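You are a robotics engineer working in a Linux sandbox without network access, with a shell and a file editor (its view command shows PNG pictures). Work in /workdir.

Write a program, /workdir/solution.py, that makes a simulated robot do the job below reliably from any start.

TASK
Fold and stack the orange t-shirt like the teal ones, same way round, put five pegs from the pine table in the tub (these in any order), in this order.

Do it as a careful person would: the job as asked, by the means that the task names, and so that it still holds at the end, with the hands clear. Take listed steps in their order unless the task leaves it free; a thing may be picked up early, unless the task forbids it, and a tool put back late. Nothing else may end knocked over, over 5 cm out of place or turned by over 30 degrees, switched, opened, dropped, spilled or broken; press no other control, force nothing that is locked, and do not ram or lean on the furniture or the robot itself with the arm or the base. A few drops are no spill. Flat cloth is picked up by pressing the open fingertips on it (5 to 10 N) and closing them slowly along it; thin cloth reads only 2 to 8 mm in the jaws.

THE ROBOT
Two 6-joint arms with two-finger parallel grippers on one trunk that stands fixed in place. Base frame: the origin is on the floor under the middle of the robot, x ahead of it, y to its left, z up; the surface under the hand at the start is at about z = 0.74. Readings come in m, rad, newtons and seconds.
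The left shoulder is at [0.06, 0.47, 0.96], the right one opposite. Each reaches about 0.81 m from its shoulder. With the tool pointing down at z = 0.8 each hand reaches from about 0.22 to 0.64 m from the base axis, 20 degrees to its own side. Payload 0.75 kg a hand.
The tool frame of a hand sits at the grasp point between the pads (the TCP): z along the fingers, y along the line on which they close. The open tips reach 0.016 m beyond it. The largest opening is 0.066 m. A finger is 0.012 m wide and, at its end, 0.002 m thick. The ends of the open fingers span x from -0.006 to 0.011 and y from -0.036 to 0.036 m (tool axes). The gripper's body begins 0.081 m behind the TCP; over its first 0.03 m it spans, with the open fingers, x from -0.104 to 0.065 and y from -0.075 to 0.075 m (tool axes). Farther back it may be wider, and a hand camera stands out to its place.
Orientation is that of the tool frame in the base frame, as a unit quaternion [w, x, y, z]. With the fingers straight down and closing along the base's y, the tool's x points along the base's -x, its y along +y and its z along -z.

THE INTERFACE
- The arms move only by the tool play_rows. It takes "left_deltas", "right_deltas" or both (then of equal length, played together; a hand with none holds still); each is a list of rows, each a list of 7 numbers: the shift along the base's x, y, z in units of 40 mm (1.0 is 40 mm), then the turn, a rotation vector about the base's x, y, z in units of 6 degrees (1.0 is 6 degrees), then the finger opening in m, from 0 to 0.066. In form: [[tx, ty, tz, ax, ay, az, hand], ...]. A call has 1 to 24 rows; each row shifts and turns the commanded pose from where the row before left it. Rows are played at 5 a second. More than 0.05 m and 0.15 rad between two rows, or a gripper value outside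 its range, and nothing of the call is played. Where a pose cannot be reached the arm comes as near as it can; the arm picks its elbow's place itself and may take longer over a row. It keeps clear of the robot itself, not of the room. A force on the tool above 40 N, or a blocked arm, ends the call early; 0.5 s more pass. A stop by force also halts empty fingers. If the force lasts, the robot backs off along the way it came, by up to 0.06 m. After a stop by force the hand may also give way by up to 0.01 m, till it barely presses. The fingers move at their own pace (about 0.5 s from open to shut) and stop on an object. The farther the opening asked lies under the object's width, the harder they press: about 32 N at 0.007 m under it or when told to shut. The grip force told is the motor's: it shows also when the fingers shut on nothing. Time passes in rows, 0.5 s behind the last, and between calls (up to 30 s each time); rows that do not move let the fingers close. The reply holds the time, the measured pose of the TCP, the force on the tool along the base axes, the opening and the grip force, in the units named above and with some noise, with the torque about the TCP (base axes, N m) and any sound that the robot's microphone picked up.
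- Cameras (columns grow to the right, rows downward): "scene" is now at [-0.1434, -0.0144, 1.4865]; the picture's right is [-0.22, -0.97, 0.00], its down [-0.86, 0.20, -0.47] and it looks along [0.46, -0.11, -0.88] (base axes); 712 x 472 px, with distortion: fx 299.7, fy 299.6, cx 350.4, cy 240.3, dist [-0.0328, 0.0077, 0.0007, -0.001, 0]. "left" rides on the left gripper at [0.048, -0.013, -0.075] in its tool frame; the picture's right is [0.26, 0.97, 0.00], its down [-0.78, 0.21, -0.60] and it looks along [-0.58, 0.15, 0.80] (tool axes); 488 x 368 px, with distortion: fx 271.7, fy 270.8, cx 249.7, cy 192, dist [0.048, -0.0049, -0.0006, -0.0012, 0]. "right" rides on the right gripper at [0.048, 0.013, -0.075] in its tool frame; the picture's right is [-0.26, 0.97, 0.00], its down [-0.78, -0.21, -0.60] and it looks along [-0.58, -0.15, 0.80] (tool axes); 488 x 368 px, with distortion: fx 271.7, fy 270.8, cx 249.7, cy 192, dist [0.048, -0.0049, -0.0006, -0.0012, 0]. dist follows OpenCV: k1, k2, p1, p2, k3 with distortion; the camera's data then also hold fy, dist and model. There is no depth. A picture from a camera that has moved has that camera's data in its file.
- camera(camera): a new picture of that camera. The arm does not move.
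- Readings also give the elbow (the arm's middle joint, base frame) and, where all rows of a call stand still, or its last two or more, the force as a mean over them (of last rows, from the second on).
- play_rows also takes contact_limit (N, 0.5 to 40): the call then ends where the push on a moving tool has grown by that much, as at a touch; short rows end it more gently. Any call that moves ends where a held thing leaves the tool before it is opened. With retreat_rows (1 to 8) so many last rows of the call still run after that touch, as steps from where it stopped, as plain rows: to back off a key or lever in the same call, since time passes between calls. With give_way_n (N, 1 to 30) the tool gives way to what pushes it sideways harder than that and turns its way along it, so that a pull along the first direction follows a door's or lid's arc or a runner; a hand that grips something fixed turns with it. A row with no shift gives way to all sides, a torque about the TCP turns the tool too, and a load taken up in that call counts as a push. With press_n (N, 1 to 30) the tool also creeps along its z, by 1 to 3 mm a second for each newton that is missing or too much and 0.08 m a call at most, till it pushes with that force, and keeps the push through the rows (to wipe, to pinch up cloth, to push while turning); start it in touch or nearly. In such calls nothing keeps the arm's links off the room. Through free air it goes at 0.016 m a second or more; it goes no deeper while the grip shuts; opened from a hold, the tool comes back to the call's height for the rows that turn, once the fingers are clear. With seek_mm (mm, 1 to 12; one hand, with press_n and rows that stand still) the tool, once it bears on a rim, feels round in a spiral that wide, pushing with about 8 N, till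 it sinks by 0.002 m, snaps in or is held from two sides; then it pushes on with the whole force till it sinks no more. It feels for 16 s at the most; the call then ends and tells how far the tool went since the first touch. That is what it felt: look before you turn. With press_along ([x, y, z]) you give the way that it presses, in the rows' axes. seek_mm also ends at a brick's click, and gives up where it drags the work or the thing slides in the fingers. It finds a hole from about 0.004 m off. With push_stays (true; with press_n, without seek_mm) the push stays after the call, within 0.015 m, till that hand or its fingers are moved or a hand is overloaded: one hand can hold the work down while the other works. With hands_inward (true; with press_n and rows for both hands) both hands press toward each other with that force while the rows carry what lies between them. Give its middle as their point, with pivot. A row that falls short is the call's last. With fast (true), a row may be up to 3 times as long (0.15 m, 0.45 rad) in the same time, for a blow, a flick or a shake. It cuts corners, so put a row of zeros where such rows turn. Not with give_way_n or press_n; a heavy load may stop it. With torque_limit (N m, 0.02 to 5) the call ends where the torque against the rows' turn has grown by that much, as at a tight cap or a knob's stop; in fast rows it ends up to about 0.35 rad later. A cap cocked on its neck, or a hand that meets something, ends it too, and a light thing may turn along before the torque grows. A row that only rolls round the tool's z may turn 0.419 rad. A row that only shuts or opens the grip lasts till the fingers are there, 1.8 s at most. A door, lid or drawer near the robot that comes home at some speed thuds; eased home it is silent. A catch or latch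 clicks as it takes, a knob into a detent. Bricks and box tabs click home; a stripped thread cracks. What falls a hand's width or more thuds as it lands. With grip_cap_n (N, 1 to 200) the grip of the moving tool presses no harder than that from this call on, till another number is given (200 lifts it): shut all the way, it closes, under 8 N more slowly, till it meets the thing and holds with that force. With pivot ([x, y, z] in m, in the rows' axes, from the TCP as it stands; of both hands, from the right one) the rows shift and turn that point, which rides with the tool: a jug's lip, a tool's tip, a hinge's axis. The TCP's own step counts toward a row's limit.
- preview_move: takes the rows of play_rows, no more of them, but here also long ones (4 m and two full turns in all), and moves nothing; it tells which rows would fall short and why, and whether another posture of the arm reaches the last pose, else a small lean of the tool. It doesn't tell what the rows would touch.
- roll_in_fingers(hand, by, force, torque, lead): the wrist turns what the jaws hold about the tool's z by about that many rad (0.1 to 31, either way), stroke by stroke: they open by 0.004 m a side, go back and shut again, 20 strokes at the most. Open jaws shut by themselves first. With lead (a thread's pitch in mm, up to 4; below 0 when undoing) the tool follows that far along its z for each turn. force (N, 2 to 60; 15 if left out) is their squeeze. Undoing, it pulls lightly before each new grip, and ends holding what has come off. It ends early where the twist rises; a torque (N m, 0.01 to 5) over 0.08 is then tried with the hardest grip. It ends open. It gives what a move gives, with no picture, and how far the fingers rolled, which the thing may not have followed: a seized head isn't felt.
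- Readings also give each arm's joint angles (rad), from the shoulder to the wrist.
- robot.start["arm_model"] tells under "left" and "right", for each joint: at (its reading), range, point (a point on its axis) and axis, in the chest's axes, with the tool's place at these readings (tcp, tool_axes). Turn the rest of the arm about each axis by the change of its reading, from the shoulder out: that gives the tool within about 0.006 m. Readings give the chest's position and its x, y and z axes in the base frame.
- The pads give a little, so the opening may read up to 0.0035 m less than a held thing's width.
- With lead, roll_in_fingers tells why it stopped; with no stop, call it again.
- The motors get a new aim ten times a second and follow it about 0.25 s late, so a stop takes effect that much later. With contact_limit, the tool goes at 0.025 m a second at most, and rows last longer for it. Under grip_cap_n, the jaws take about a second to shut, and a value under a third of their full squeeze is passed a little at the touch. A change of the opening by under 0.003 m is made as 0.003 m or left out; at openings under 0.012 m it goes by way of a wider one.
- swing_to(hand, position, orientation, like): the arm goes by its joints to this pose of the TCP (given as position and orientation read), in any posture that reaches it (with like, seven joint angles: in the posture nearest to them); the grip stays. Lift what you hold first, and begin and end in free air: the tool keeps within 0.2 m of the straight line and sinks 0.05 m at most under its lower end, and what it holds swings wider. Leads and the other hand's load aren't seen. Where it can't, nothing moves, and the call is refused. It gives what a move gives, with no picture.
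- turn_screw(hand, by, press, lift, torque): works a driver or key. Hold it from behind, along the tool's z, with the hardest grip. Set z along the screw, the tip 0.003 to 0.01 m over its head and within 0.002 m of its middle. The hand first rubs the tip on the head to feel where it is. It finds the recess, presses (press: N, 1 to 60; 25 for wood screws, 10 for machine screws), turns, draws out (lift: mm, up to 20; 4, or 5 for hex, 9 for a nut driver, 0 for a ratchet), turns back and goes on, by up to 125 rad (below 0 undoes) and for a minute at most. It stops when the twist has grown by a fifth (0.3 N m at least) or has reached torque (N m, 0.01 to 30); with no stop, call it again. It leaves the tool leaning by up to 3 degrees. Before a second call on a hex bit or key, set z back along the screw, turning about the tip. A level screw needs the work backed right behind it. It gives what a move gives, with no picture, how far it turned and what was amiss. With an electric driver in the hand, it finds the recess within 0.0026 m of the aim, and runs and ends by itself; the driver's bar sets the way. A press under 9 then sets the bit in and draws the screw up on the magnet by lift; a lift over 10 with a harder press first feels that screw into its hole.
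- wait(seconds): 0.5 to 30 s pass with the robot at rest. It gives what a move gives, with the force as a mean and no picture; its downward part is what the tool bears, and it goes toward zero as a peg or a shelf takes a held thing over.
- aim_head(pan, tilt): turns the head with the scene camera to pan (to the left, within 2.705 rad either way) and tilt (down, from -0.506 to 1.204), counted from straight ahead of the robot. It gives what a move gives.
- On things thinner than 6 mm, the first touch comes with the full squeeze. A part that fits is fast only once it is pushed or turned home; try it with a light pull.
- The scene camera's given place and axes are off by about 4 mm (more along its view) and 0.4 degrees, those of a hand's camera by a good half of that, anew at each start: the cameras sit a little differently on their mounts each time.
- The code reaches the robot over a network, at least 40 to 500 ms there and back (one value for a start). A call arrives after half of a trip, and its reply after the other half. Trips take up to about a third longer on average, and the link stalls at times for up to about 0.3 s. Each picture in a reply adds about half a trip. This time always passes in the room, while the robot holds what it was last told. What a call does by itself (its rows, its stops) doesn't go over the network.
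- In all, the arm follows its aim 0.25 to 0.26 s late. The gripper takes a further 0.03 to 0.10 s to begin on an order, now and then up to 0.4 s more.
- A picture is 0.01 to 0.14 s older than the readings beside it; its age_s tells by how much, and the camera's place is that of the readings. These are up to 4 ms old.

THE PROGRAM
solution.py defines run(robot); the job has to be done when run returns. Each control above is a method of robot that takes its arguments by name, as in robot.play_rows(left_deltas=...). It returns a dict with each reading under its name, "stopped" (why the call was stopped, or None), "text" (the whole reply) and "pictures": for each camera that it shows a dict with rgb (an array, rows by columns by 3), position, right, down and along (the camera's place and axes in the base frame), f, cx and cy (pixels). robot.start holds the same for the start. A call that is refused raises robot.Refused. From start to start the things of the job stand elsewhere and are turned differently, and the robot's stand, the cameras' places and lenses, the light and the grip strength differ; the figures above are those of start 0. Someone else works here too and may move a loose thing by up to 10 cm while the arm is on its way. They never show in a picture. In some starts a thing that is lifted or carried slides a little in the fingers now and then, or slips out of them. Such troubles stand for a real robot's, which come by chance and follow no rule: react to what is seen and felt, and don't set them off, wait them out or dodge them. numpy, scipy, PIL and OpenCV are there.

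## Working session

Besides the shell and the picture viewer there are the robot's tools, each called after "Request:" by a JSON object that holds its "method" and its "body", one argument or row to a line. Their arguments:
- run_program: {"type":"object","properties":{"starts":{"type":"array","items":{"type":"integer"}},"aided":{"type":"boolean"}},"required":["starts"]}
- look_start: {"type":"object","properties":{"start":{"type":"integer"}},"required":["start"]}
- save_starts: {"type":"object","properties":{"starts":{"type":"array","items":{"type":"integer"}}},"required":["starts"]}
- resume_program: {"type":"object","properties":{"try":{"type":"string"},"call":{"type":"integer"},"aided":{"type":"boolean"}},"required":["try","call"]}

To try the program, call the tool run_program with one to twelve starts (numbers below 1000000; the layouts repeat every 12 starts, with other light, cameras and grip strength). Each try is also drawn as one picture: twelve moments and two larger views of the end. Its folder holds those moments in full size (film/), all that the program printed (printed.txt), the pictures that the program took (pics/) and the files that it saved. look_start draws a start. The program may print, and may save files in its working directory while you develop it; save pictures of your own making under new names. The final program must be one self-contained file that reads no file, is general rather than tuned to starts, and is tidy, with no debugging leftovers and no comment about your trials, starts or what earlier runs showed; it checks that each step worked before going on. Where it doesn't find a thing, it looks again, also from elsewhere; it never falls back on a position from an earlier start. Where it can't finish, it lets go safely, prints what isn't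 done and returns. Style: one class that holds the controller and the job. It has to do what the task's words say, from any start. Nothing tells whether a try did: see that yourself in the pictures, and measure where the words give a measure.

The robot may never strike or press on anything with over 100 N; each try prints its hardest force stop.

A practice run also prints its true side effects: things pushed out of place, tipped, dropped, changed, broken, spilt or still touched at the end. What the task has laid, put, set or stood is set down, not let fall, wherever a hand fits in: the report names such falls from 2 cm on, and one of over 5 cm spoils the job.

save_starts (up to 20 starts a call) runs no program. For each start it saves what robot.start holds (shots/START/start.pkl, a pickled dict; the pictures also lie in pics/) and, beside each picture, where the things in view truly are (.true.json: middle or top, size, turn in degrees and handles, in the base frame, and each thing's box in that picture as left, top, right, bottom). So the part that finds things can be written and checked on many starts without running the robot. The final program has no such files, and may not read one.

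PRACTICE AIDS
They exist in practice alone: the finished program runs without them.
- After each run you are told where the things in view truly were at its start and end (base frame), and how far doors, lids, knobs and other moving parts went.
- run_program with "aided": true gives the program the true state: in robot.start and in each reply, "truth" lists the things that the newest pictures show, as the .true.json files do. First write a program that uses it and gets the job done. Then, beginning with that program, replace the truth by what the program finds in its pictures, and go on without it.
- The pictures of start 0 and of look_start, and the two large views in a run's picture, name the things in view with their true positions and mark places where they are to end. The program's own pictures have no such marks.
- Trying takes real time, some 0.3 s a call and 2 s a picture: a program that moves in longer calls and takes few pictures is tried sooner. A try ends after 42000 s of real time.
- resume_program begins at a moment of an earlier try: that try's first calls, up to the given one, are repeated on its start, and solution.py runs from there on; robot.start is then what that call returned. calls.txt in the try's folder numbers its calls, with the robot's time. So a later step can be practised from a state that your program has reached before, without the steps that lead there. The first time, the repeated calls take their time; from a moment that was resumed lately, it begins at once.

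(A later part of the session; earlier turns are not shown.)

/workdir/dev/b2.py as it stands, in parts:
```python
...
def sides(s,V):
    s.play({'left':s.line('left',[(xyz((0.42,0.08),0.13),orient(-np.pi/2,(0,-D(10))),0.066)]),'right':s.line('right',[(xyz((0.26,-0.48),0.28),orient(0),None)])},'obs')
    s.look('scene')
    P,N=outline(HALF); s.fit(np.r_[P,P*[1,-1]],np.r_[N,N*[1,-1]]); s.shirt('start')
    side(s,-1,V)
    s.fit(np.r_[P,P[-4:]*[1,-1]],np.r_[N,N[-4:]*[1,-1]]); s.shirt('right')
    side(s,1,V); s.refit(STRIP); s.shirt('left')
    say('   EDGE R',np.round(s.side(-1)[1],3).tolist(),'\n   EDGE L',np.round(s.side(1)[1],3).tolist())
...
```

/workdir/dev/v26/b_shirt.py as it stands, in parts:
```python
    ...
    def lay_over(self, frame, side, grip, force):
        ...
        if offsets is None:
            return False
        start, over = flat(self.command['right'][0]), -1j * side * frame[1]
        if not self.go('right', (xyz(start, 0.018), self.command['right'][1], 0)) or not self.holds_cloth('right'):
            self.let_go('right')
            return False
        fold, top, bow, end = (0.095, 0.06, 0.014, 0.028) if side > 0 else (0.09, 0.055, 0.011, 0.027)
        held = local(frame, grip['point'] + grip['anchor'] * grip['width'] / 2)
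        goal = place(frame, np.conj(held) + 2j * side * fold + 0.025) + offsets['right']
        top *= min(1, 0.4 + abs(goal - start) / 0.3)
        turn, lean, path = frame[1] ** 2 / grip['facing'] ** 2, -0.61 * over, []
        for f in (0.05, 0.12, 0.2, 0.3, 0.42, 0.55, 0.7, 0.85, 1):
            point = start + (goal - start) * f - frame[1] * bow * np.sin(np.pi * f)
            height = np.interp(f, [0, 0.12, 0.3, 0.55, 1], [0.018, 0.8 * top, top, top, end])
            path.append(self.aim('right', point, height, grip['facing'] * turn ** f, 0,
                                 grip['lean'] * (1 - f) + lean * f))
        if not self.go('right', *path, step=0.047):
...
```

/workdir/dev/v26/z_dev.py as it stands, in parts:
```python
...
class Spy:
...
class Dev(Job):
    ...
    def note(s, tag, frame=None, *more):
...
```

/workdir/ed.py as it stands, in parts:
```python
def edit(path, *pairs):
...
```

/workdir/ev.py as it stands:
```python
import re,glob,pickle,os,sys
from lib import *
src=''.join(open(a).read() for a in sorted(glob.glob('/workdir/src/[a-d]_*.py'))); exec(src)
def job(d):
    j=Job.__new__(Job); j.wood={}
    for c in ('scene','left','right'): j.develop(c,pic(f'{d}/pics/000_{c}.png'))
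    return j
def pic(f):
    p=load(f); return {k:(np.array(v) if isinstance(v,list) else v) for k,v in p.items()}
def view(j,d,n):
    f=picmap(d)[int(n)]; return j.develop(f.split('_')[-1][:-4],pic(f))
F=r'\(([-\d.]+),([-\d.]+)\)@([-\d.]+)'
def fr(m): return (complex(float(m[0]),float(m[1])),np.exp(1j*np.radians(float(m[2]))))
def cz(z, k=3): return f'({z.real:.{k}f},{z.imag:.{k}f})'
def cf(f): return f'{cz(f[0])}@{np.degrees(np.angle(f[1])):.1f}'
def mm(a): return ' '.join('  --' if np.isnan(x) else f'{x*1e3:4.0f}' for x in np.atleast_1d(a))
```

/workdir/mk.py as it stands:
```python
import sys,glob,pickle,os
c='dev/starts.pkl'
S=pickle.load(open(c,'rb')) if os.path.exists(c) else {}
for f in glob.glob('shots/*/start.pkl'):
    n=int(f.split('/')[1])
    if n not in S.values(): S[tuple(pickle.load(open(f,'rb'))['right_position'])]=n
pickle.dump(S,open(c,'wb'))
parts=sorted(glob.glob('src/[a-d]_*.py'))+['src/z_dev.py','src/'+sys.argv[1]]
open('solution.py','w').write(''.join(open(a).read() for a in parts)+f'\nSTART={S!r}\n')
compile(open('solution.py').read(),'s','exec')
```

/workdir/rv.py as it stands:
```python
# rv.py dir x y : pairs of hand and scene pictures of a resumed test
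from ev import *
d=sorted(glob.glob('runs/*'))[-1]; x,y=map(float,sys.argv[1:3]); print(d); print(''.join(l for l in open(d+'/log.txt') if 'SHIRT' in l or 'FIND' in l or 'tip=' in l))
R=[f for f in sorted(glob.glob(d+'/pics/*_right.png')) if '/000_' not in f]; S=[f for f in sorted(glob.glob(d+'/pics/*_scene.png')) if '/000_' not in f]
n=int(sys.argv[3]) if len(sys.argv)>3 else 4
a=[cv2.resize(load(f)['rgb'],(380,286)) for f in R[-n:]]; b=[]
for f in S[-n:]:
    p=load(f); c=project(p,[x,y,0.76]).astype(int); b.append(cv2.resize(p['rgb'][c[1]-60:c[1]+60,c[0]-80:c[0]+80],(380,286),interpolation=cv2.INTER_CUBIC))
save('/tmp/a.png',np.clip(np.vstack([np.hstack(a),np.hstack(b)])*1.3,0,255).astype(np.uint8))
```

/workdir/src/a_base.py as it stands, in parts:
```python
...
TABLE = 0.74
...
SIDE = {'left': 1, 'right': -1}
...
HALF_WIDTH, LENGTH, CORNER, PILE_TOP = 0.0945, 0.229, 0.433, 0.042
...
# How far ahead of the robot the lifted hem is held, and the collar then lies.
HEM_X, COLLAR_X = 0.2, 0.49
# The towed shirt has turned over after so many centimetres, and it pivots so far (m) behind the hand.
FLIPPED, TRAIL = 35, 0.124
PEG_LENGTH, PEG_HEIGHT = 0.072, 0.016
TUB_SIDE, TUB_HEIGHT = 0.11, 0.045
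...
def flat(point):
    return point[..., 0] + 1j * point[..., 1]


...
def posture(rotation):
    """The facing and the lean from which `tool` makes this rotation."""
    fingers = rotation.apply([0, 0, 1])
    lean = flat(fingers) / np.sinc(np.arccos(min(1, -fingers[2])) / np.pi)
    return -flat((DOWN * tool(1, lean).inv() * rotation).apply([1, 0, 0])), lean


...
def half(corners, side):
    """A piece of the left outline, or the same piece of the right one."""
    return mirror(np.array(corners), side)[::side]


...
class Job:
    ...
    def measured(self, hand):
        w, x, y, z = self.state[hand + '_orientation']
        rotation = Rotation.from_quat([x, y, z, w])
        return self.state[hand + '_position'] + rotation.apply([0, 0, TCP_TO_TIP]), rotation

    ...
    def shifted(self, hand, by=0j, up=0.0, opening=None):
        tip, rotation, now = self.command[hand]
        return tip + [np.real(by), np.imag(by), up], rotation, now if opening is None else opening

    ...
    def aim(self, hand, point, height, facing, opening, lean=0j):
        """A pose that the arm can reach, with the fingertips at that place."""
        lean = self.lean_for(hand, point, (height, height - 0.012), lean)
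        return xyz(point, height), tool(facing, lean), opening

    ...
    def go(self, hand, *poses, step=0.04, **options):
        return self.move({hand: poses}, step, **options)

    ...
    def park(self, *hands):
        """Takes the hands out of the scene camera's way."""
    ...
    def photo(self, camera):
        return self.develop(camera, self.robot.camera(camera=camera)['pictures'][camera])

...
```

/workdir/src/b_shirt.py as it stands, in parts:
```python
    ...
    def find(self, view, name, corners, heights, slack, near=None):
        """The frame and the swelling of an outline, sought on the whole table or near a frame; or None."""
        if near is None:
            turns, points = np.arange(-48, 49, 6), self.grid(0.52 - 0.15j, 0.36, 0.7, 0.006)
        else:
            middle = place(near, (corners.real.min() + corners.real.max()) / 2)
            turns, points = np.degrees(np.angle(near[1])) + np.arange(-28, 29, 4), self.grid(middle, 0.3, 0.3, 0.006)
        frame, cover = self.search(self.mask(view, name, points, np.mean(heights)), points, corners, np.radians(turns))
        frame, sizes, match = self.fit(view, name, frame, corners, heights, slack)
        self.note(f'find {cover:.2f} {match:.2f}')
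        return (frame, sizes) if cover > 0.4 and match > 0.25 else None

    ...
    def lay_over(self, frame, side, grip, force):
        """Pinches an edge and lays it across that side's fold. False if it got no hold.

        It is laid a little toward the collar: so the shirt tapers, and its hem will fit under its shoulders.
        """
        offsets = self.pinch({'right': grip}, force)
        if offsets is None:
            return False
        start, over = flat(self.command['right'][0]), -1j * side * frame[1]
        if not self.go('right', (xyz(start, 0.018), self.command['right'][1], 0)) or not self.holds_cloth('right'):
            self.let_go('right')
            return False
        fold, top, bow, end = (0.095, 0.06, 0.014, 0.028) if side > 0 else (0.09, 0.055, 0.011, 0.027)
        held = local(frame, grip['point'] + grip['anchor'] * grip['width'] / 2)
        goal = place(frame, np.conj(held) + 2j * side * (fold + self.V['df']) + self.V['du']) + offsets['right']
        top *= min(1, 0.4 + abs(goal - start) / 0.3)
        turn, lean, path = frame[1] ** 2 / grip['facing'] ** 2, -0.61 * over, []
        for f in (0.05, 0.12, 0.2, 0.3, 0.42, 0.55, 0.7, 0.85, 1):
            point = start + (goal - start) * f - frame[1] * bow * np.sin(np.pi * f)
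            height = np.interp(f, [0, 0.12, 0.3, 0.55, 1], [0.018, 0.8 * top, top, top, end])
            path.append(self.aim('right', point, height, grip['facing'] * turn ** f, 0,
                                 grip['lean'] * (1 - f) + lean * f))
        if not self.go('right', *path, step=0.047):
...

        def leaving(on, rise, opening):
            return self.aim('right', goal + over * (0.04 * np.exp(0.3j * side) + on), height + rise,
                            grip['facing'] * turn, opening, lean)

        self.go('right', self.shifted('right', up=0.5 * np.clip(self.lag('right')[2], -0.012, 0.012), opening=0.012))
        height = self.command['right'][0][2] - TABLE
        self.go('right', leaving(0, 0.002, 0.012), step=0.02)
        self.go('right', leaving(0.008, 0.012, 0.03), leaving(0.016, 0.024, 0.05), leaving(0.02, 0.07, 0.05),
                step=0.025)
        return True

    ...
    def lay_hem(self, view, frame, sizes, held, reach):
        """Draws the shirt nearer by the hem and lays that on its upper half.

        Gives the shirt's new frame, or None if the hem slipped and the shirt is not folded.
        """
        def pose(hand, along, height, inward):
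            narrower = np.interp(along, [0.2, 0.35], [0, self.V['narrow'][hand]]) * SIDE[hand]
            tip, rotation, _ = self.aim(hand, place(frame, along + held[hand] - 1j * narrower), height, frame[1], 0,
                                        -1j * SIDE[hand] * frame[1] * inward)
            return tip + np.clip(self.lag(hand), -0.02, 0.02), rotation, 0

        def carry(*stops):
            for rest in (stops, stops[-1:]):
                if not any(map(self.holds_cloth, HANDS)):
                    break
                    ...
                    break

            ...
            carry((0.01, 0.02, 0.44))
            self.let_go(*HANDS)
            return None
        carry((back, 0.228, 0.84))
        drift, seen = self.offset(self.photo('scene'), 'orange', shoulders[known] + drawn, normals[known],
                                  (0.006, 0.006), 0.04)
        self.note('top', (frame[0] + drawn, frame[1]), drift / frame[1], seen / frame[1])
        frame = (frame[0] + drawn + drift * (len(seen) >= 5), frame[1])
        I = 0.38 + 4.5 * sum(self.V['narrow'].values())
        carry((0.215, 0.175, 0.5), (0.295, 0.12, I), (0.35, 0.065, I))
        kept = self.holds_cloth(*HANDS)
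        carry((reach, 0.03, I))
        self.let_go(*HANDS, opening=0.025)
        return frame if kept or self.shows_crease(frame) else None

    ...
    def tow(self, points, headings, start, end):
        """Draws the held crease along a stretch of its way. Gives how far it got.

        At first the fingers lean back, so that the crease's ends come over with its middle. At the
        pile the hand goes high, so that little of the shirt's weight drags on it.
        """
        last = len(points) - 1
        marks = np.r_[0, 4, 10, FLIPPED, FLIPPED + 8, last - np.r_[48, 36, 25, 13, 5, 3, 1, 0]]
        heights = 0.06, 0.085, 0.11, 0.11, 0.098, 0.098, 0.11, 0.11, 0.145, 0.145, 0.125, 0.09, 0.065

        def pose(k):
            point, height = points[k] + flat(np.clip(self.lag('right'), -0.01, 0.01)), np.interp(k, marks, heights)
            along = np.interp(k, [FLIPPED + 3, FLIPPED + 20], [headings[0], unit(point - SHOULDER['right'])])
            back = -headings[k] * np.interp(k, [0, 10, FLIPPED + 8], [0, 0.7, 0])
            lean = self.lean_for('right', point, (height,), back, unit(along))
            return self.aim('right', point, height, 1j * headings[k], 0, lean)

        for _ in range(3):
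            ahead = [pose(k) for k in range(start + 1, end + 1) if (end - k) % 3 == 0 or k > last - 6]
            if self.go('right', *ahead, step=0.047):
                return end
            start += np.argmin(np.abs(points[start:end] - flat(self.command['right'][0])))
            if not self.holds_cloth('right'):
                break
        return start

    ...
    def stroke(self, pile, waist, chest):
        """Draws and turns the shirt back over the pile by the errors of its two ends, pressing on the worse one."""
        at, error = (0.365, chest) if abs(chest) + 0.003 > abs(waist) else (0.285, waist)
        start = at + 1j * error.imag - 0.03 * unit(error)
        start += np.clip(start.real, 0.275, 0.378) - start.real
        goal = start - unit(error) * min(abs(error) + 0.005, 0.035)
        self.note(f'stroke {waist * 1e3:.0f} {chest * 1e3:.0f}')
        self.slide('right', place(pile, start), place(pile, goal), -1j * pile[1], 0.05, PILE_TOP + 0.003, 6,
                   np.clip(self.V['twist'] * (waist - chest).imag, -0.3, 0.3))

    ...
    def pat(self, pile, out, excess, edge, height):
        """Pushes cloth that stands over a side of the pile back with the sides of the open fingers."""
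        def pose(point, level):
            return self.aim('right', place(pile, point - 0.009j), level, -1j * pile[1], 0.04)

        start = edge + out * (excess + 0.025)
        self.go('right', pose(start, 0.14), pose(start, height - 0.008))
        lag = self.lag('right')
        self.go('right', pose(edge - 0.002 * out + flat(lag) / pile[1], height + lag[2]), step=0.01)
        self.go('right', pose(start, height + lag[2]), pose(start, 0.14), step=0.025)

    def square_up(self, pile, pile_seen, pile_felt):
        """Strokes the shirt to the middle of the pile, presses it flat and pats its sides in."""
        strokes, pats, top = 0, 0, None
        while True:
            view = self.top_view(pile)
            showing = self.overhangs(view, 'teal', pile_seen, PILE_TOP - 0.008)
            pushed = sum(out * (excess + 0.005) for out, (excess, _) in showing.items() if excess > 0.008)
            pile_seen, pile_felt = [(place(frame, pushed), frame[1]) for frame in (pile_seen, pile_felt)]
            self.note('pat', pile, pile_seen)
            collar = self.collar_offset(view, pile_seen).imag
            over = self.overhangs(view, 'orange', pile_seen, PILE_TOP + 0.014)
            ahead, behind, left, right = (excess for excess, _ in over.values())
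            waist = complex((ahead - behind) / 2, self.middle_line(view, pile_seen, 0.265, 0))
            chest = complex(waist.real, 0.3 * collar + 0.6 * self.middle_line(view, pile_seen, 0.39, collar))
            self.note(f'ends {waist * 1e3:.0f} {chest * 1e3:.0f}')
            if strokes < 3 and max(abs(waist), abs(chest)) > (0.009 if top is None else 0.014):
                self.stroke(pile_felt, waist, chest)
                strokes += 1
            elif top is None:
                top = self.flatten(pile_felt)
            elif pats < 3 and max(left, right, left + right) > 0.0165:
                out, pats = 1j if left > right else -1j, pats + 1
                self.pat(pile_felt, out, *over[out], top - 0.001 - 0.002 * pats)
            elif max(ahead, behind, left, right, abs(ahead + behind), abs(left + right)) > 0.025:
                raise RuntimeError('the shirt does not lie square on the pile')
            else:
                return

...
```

View /tmp/a.png

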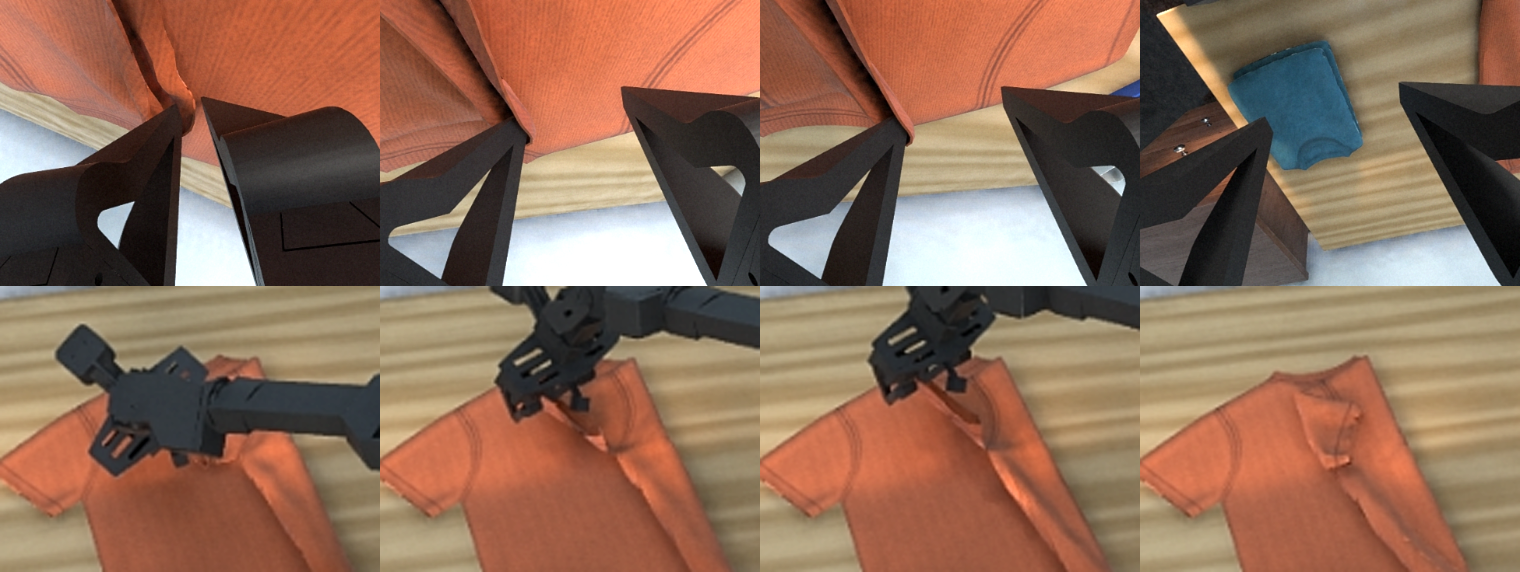

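```bash
cd /workdir && cat > src/vt.py <<'E'
BASE = {}
def run(robot):
    s = Dev(Spy(robot))
    frame, side, lag = (0.254-0.211j, np.exp(0.1j)), -1, np.array([0.009, 0.002, 0.007])
    tip, rot = s.measured('right'); s.command['right'] = s.sent['right'] = (tip + lag, rot, 0)
    goal, over = flat(tip + lag), -1j * side * frame[1]; facing, lean = posture(rot)
    def leaving(on, rise, opening, back=0):
        return s.aim('right', goal + over * (0.04 * np.exp(0.3j * side) + on) - back * frame[1], height + rise, facing, opening, lean)
    def look(): s.photo('right'); s.photo('scene'); s.note('x', frame)
    s.go('right', s.shifted('right', up=0.0035, opening=0.012))
    height = s.command['right'][0][2] - TABLE
    s.go('right', leaving(0, 0.002, 0.012), step=0.02); look()
    s.go('right', leaving(0.006, 0.012, 0.03, 0.018), leaving(0.012, 0.024, 0.05, 0.032), step=0.025); look()
    s.go('right', leaving(0.02, 0.07, 0.05, 0.05), step=0.025); look()
    s.park('right'); look()
E
python3 mk.py vt.py
```

```text
(no output)
```

Request:
{"method": "resume_program", "body": {
  "try": "055_start190",
  "call": 12,
  "aided": true
}}

```text
start 190: the program ran to its end; ended at 36 s after 13 calls; force stops 0; side effects: none; picture: runs/059_start190/film.png
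truly, at the start (base frame, m): orange t-shirt middle [0.488, -0.175, 0.742], its own corners (two of the hem, then the upper outer ends) [[0.275, -0.364, 0.742], [0.24, -0.033, 0.742], [0.576, 0.088, 0.743], [0.628, -0.414, 0.743]], the middle of its top edge [0.69, -0.153, 0.742], 100% lying open; peg middle [0.234, 0.299, 0.748], turned -171.0 degrees; peg tub top [0.745, 0.326, 0.744], turned 103.0 degrees; peg middle [0.57, 0.427, 0.748], turned 174.0 degrees; peg middle [0.42, 0.201, 0.748], turned -153.0 degrees; peg middle [0.536, 0.246, 0.748], turned -16.0 degrees; peg middle [0.606, 0.146, 0.748], turned -41.0 degrees; tub middle [0.745, 0.326, 0.762], turned 103.0 degrees
truly, at the end (base frame, m): orange t-shirt middle [0.481, -0.142, 0.745], its own corners (two of the hem, then the upper outer ends) [[0.279, -0.276, 0.752], [0.243, -0.037, 0.742], [0.568, 0.086, 0.742], [0.584, -0.1, 0.755]], the middle of its top edge [0.672, -0.131, 0.742], 76% lying open; peg middle [0.234, 0.299, 0.748], turned -171.0 degrees; peg tub top [0.745, 0.326, 0.744], turned 103.0 degrees; peg middle [0.57, 0.427, 0.748], turned 174.0 degrees; peg middle [0.42, 0.201, 0.748], turned -153.0 degrees; peg middle [0.536, 0.246, 0.748], turned -16.0 degrees; peg middle [0.606, 0.146, 0.748], turned -41.0 degrees; folded teal t-shirt middle [0.375, -0.564, 0.771], turned -87.0 degrees; folded teal t-shirt middle [0.375, -0.559, 0.75], turned -89.0 degrees
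```

```bash
cd /workdir && python3 rv.py 0.57 -0.16
```

```text
runs/059_start190
run       #1 t=24/10 r tip=[0.588,-0.156,0.02] lag=[10,2,11] L=34 F=[2,1,-3] o=11.9 g=0 
run       #2 t=25/19 r tip=[0.593,-0.113,0.015] lag=[12,-1,17] L=40 F=[4,4,4] o=11.9 g=0 
   SHIRT x own (0.018,-0.064,0.015) (0.009,0.175,0.002) (0.354,0.259,0.002) (0.362,0.056,0.020) neck (0.439,0.006,0.002) top 0.030 mid (0.240,0.039,0.005)
run       #5 t=28/34 r tip=[0.562,-0.106,0.036] lag=[11,1,18] L=36 F=[1,1,-8] o=50.7 g=0 
   SHIRT x own (0.018,-0.067,0.012) (0.006,0.174,0.002) (0.342,0.264,0.002) (0.339,0.078,0.015) neck (0.424,0.038,0.002) top 0.027 mid (0.233,0.046,0.005)
run       #8 t=30/39 r tip=[0.541,-0.102,0.075] lag=[13,3,25] L=36 F=[18,19,-8] o=50.7 g=0 
   SHIRT x own (0.018,-0.067,0.012) (0.006,0.174,0.002) (0.342,0.264,0.002) (0.339,0.078,0.015) neck (0.424,0.038,0.002) top 0.027 mid (0.233,0.046,0.005)
park      #11 t=35/42 r tip=[0.248,-0.478,0.274] lag=[12,-2,6] L=0 F=[6,1,-4] o=65.6 g=0 
   SHIRT x own (0.018,-0.067,0.012) (0.006,0.174,0.002) (0.342,0.264,0.002) (0.339,0.078,0.015) neck (0.424,0.038,0.002) top 0.027 mid (0.233,0.046,0.005)
```

View /tmp/a.png

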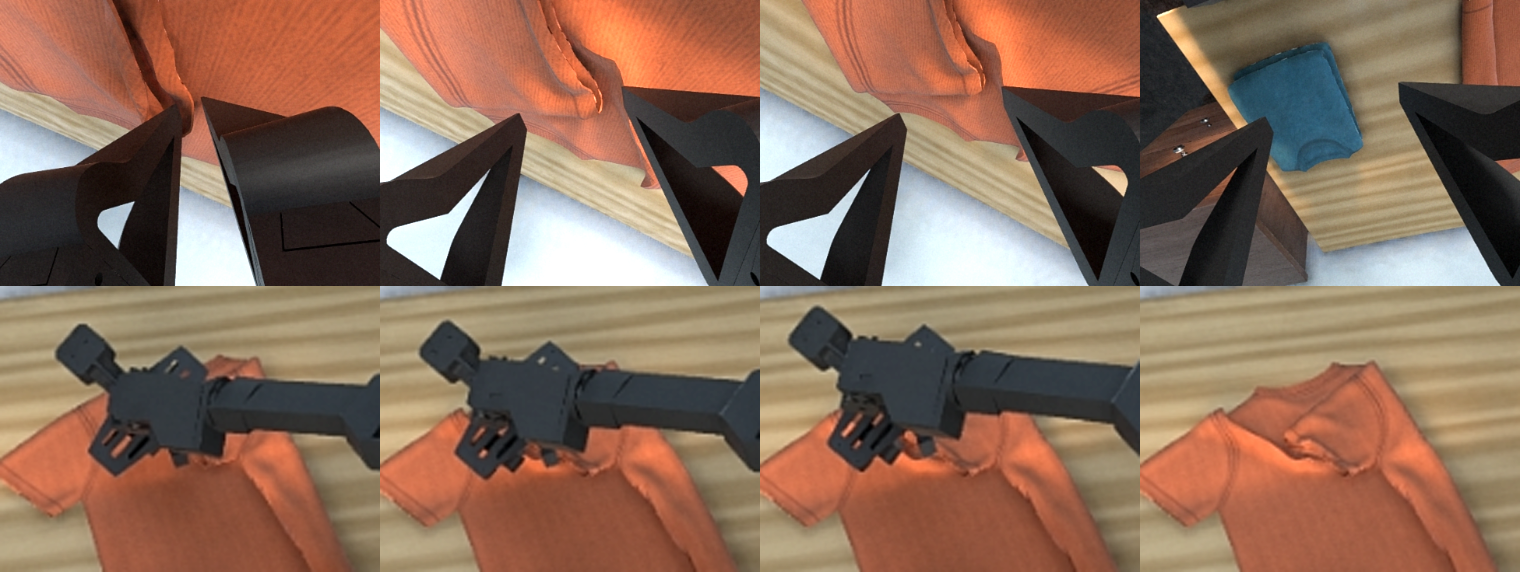

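```bash
cd /workdir && grep -n 'teal\|TEAL\|PILE\|NOTE\|^pat\|SHIRT pat' runs/055_start191/log.txt | tail -62 | cut -c1-175; grep -H PILE runs/0[45]*/log.txt | awk '{printf "%s %s %s; ", substr($1,6,12),$3,$4}' | cut -c1-3000
```

```text
59:   NOTE #47 corner -1 0.004+0.000j
96:   FIND #68 scene teal (0.074,-0.667)@12.5 mid (0.403,-0.594) [-6.0, -5.0] 0.93 0.87
98:   FIND #70 right teal (0.082,-0.673)@17.2 mid (0.404,-0.574) [-5.0, -4.0] 0.86 0.94
101:   PEEK #73 right teal 22 [7, 10] (4.1,11.5)
103:   PEEK #75 right teal 21 [9, 12] (5.4,8.8)
123:   NOTE #92 aside -0.005 end 0.251+0.014j
128:   TEAL (0.345,0.004,0.031) hand (0.636,0.404,0.098)
132:   TEAL (0.345,0.004,0.031) hand (0.632,0.039,0.084)
133:   FIND #97 scene teal (0.074,-0.667)@12.6 mid (0.403,-0.594) [-6.0, -5.0] 0.92 0.87
137:   TEAL (0.345,0.004,0.031) hand (0.562,-0.052,0.101)
138:   NOTE #99 trailing -8.7 length 0.194 n 563
139:   NOTE #99 steer 0.006
143:   TEAL (0.345,0.004,0.031) hand (0.471,-0.037,0.102)
144:   NOTE #101 trailing -5.8 length 0.191 n 593
145:   NOTE #101 steer 0.009
151:   NOTE #107 over teal -114 -114 -94 -94
153:   SHIRT pat own (0.437,0.045,0.056) (0.415,-0.077,0.048) (0.344,0.014,0.046) (0.385,-0.033,0.057) neck (0.455,0.028,0.043) top 0.076 mid (0.343,0.009,0.056)
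154:   TEAL (0.344,0.004,0.031) hand (0.331,0.005,0.321)
155:   NOTE #107 collar 0.021+0.014j 0.0182
156:   NOTE #107 over orange 12 -5 10 7
157:   NOTE #107 ends 8+7j 8+6j
158:   NOTE #107 stroke 8+7j 8+6j
165:   NOTE #114 over teal -114 -114 -94 -94
167:   SHIRT pat own (0.436,0.040,0.052) (0.414,-0.078,0.048) (0.341,0.014,0.049) (0.378,-0.034,0.056) neck (0.450,0.024,0.043) top 0.076 mid (0.342,0.006,0.055)
168:   TEAL (0.344,0.004,0.031) hand (0.330,0.005,0.321)
169:   NOTE #114 collar 0.019+0.010j 0.0110
170:   NOTE #114 over orange 8 -3 6 9
171:   NOTE #114 ends 5+5j 5+3j
184:   NOTE #127 over teal -114 -114 -94 -94
186:   SHIRT pat own (0.438,0.043,0.055) (0.414,-0.078,0.049) (0.342,0.014,0.049) (0.381,-0.033,0.054) neck (0.453,0.025,0.043) top 0.073 mid (0.343,0.007,0.053)
187:   TEAL (0.345,0.004,0.031) hand (0.329,0.005,0.322)
188:   NOTE #127 collar 0.019+0.014j 0.0172
189:   NOTE #127 over orange 12 -3 8 9
190:   NOTE #127 ends 7+5j 7+5j
191:pat       #128 t=202/1529 r tip=[0.488,-0.706,0.034] lag=[8,0,3] L=0 F=[4,-1,5] o=40.0 g=0 
192:pat       #129 t=203/1539 r tip=[0.489,-0.667,0.042] lag=[7,-3,7] L=1 F=[19,-10,-5] o=40.0 g=0 
193:pat       #130 t=205/1556 r tip=[0.493,-0.707,0.136] lag=[4,2,4] L=0 F=[-1,1,-9] o=40.0 g=0 
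196:   NOTE #133 over teal -114 -114 -94 -94
198:   SHIRT pat own (0.436,0.048,0.055) (0.416,-0.074,0.048) (0.341,0.017,0.049) (0.382,-0.030,0.054) neck (0.452,0.030,0.043) top 0.074 mid (0.342,0.008,0.054)
199:   TEAL (0.345,0.006,0.031) hand (0.329,0.004,0.322)
200:   NOTE #133 collar 0.017+0.018j 0.0184
201:   NOTE #133 over orange 10 -3 12 5
202:   NOTE #133 ends 6+5j 6+9j
203:pat       #134 t=213/1562 r tip=[0.416,-0.455,0.038] lag=[9,0,-3] L=1 F=[4,0,6] o=40.0 g=0 
204:pat       #135 t=215/1576 r tip=[0.439,-0.495,0.044] lag=[3,2,-4] L=1 F=[-15,2,2] o=40.0 g=0 
205:pat       #136 t=216/1594 r tip=[0.423,-0.454,0.143] lag=[1,-1,-3] L=1 F=[0,0,-9] o=40.0 g=0 
208:   NOTE #139 over teal -114 -114 -94 -94
210:   SHIRT pat own (0.438,0.058,0.055) (0.424,-0.060,0.049) (0.343,0.025,0.049) (0.387,-0.020,0.056) neck (0.453,0.045,0.043) top 0.076 mid (0.345,0.016,0.054)
211:   TEAL (0.347,0.016,0.031) hand (0.330,0.004,0.321)
212:   NOTE #139 collar 0.015+0.034j 0.0085
213:   NOTE #139 over orange 14 -5 12 -7
214:   NOTE #139 ends 9+9j 9+16j
215:   NOTE #139 stroke 9+9j 9+16j
222:   NOTE #146 over teal -114 -114 -94 -94
224:   SHIRT pat own (0.436,0.054,0.049) (0.417,-0.072,0.047) (0.340,0.017,0.049) (0.379,-0.032,0.055) neck (0.450,0.029,0.043) top 0.074 mid (0.342,0.009,0.054)
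225:   TEAL (0.347,0.015,0.031) hand (0.329,0.005,0.321)
226:   NOTE #146 collar 0.017+0.014j 0.0127
227:   NOTE #146 over orange 8 -5 6 1
228:   NOTE #146 ends 6+5j 6+6j
230:   NOTE #148 stacked
233:   PILE (0.347,0.015,0.031) 7.5
234:   PILE (0.347,0.019,0.010) 2.5
042_start100 (0.335,-0.001,0.031) 0.9; 042_start100 (0.333,-0.000,0.010) -2.1; 042_start101 (0.346,-0.006,0.031) 1.5; 042_start101 (0.345,-0.007,0.010) -1.5; 042_start102 (0.335,-0.006,0.031) 0.6; 042_start102 (0.333,-0.002,0.010) -1.4; 042_start103 (0.336,0.008,0.031) 0.8; 042_start103 (0.334,0.005,0.010) -1.2; 042_start104 (0.346,-0.007,0.031) 1.2; 042_start104 (0.346,-0.001,0.010) -0.8; 042_start105 (0.342,0.003,0.031) 2.1; 042_start105 (0.343,0.012,0.010) -0.9; 042_start106 (0.341,-0.001,0.031) 0.9; 042_start106 (0.341,0.003,0.010) -1.1; 042_start107 (0.345,-0.000,0.031) 1.4; 042_start107 (0.347,0.010,0.010) -0.6; 042_start96/ (0.347,0.007,0.031) 1.5; 042_start96/ (0.346,0.010,0.010) -1.5; 042_start97/ (0.339,-0.007,0.031) 2.2; 042_start97/ (0.340,0.003,0.010) -0.8; 042_start98/ (0.335,0.010,0.031) 1.8; 042_start98/ (0.336,0.015,0.010) -1.2; 042_start99/ (0.349,-0.004,0.031) 1.2; 042_start99/ (0.347,-0.006,0.010) -1.8; 044_start60/ (0.346,-0.010,0.031) 1.4; 044_start60/ (0.344,-0.008,0.010) -1.6; 044_start62/ (0.344,0.004,0.031) 2.1; 044_start62/ (0.344,0.008,0.010) -0.9; 044_start64/ (0.343,0.002,0.031) 0.9; 044_start64/ (0.341,0.003,0.010) -2.1; 044_start66/ (0.337,0.003,0.031) 1.0; 044_start66/ (0.336,0.007,0.010) -1.0; 044_start67/ (0.316,-0.005,0.031) 3.1; 044_start67/ (0.320,-0.008,0.010) -0.9; 044_start69/ (0.349,-0.003,0.031) 2.4; 044_start69/ (0.350,0.006,0.010) -1.6; 044_start70/ (0.337,-0.003,0.031) 1.0; 044_start70/ (0.337,-0.003,0.010) -1.0; 044_start71/ (0.316,0.004,0.031) 4.2; 044_start71/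 (0.319,0.011,0.010) -0.8; 045_start60/ (0.346,-0.008,0.031) 4.2; 045_start60/ (0.344,-0.009,0.010) -0.8; 045_start61/ (0.351,0.003,0.031) 2.0; 045_start61/ (0.352,0.012,0.010) -1.0; 045_start62/ (0.344,0.003,0.031) 2.1; 045_start62/ (0.344,0.008,0.010) -0.9; 045_start63/ (0.333,0.002,0.031) 2.1; 045_start63/ (0.332,-0.001,0.010) -1.9; 045_start64/ (0.343,0.002,0.031) -0.1; 045_start64/ (0.341,0.003,0.010) -2.1; 045_start66/ (0.337,0.003,0.031) 1.0; 045_start66/ (0.336,0.007,0.010) -1.0; 045_start67/ (0.315,0.006,0.031) 4.1; 045_start67/ (0.316,0.001,0.010) -1.9; 045_start69/ (0.348,-0.004,0.031) 1.4; 045_start69/ (0.350,0.006,0.010) -1.6; 045_start70/ (0.334,-0.001,0.031) 8.1; 045_start70/ (0.337,-0.003,0.010) -0.9; 046_start60/ (0.346,-0.010,0.031) 1.4; 046_start60/ (0.344,-0.008,0.010) -1.6; 046_start61/ (0.351,0.001,0.031) 1.9; 046_start61/ (0.352,0.011,0.010) -1.1; 046_start62/ (0.344,0.003,0.031) 2.0; 046_start62/ (0.344,0.008,0.010) -1.0; 046_start63/ (0.334,0.001,0.031) 1.1; 046_start63/ (0.332,-0.001,0.010) -1.9; 046_start64/ (0.343,0.002,0.031) -0.1; 046_start64/ (0.341,0.003,0.010) -2.1; 046_start67/ (0.336,-0.002,0.031) 1.1; 046_start67/ (0.334,-0.004,0.010) -0.9; 047_start60/ (0.312,0.011,0.031) -12.7; 047_start60/ (0.302,0.016,0.010) -1.7; 047_start61/ (0.351,0.002,0.031) 1.9; 047_start61/ (0.352,0.011,0.010) -1.1; 047_start62/ (0.344,0.003,0.031) 2.0; 047_start62/ (0.344,0.008,0.010) -1.0; 047_start65/ (0.344,-0.001,0.031) 0.6; 
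```

```bash
cd /workdir && cat ed.py && python3 - <<'E'
from ed import edit
p='src/b_shirt.py'
edit(p, "2j * side * (fold + self.V['df']) + self.V['du'])", "2j * side * fold + 0.025)",
"""        def leaving(on, rise, opening):
            return self.aim('right', goal + over * (0.04 * np.exp(0.3j * side) + on), height + rise,
                            grip['facing'] * turn, opening, lean)
""",
"""        def leaving(back, rise, opening):
            point = goal + over * (0.04 * np.exp(0.3j * side) + back / 3) - frame[1] * back
            return self.aim('right', point, height + rise, grip['facing'] * turn, opening, lean)
""",
"""        self.go('right', leaving(0.008, 0.012, 0.03), leaving(0.016, 0.024, 0.05), leaving(0.02, 0.07, 0.05),
""",
"""        self.go('right', leaving(0.012, 0.016, 0.012), leaving(0.028, 0.03, 0.03), leaving(0.055, 0.07, 0.05),
""",
"""        It is laid a little toward the collar: so the shirt tapers, and its hem will fit under its shoulders.
""",
"""        It is laid a little toward the collar: so the shirt tapers, and its hem will fit under its shoulders.
        The parted fingers brush the edge flat, and back off as they rise so as not to hook into the cuff.
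""",
"if cover > 0.4 and match > 0.25 else None", "if cover + match / 4 > 0.47 and match > 0.25 else None",
"""            narrower = np.interp(along, [0.2, 0.35], [0, self.V['narrow'][hand]]) * SIDE[hand]
""",
"""            spare = max(0.008, HALF_WIDTH + sizes[0] + sizes[1] - HEM_HALF[hand])
            narrower = np.interp(along, [0.2, 0.35], [0, spare]) * SIDE[hand]
""",
"""        I = 0.38 + 4.5 * sum(self.V['narrow'].values())
        carry((0.215, 0.175, 0.5), (0.295, 0.12, I), (0.35, 0.065, I))
""",
"""        carry((0.215, 0.175, 0.5), (0.295, 0.12, 0.5), (0.35, 0.065, 0.5))
""",
"carry((reach, 0.03, I))", "carry((reach, 0.03, 0.5))",
"""        \"\"\"Draws the shirt nearer by the hem and lays that on its upper half.
""",
"""        \"\"\"Draws the shirt nearer by the hem and lays that on its upper half, gathered well inside its sides.
""",
"""        At first the fingers lean back, so that the crease's ends come over with its middle. At the
        pile the hand goes high, so that little of the shirt's weight drags on it.
""",
"""        At first the fingers lean back and keep the crease level, so that its ends come over with its
        middle. At the pile the hand goes high, so that little of the shirt's weight drags on it.
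""",
"self.go('right', pose(start, height + lag[2]), pose(start, 0.14), step=0.025)", "self.go('right', pose(start, height + lag[2] + 0.025), pose(start, 0.14), step=0.025)",
"self.V['twist'] * (waist", "12 * (waist",
"max(left, right, left + right) > 0.0165:", "(max(left, right) > 0.0165 or left + right > 0.019):")
edit('src/a_base.py', """HEM_X, COLLAR_X = 0.2, 0.49
""", """HEM_X, COLLAR_X = 0.2, 0.49
# How far from the shirt's middle line each corner of the hem is laid.
HEM_HALF = {'left': 0.056, 'right': 0.053}
""")
E
grep -n 'self.V' src/[abc]_*.py; cat > src/v30.py <<'E'
BASE = dict(only='shirt')
def variant(n):
    return {}
E
python3 mkfinal.py && python3 dry.py 0,3 | tail -5; mkdir -p dev/v30 && cp solution.py src/[abc]_*.py dev/v30/; python3 mk.py v30.py
```

```text
def edit(path, *pairs):
    s=open(path).read()
    for a,b in zip(pairs[::2],pairs[1::2]):
        if isinstance(a,tuple):
            assert s.count(a[0])==1,(s.count(a[0]),a[0]); i=s.index(a[0]); k=s.index(a[1],i+1) if a[1] else len(s); s=s[:i]+b+s[k:]
        else:
            assert s.count(a)==1,(s.count(a),a); s=s.replace(a,b)
    open(path,'w').write(s)
1192 lines
Not done: folding and stacking the shirt; the shirt does not lie square on the pile.
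0 rows 1607 -4025439274059127403
Not done: folding and stacking the shirt; the shirt does not lie square on the pile.
Not done: putting five pegs in the tub; only 0 pegs are in the tub.
3 rows 1665 8321055428121765638
```

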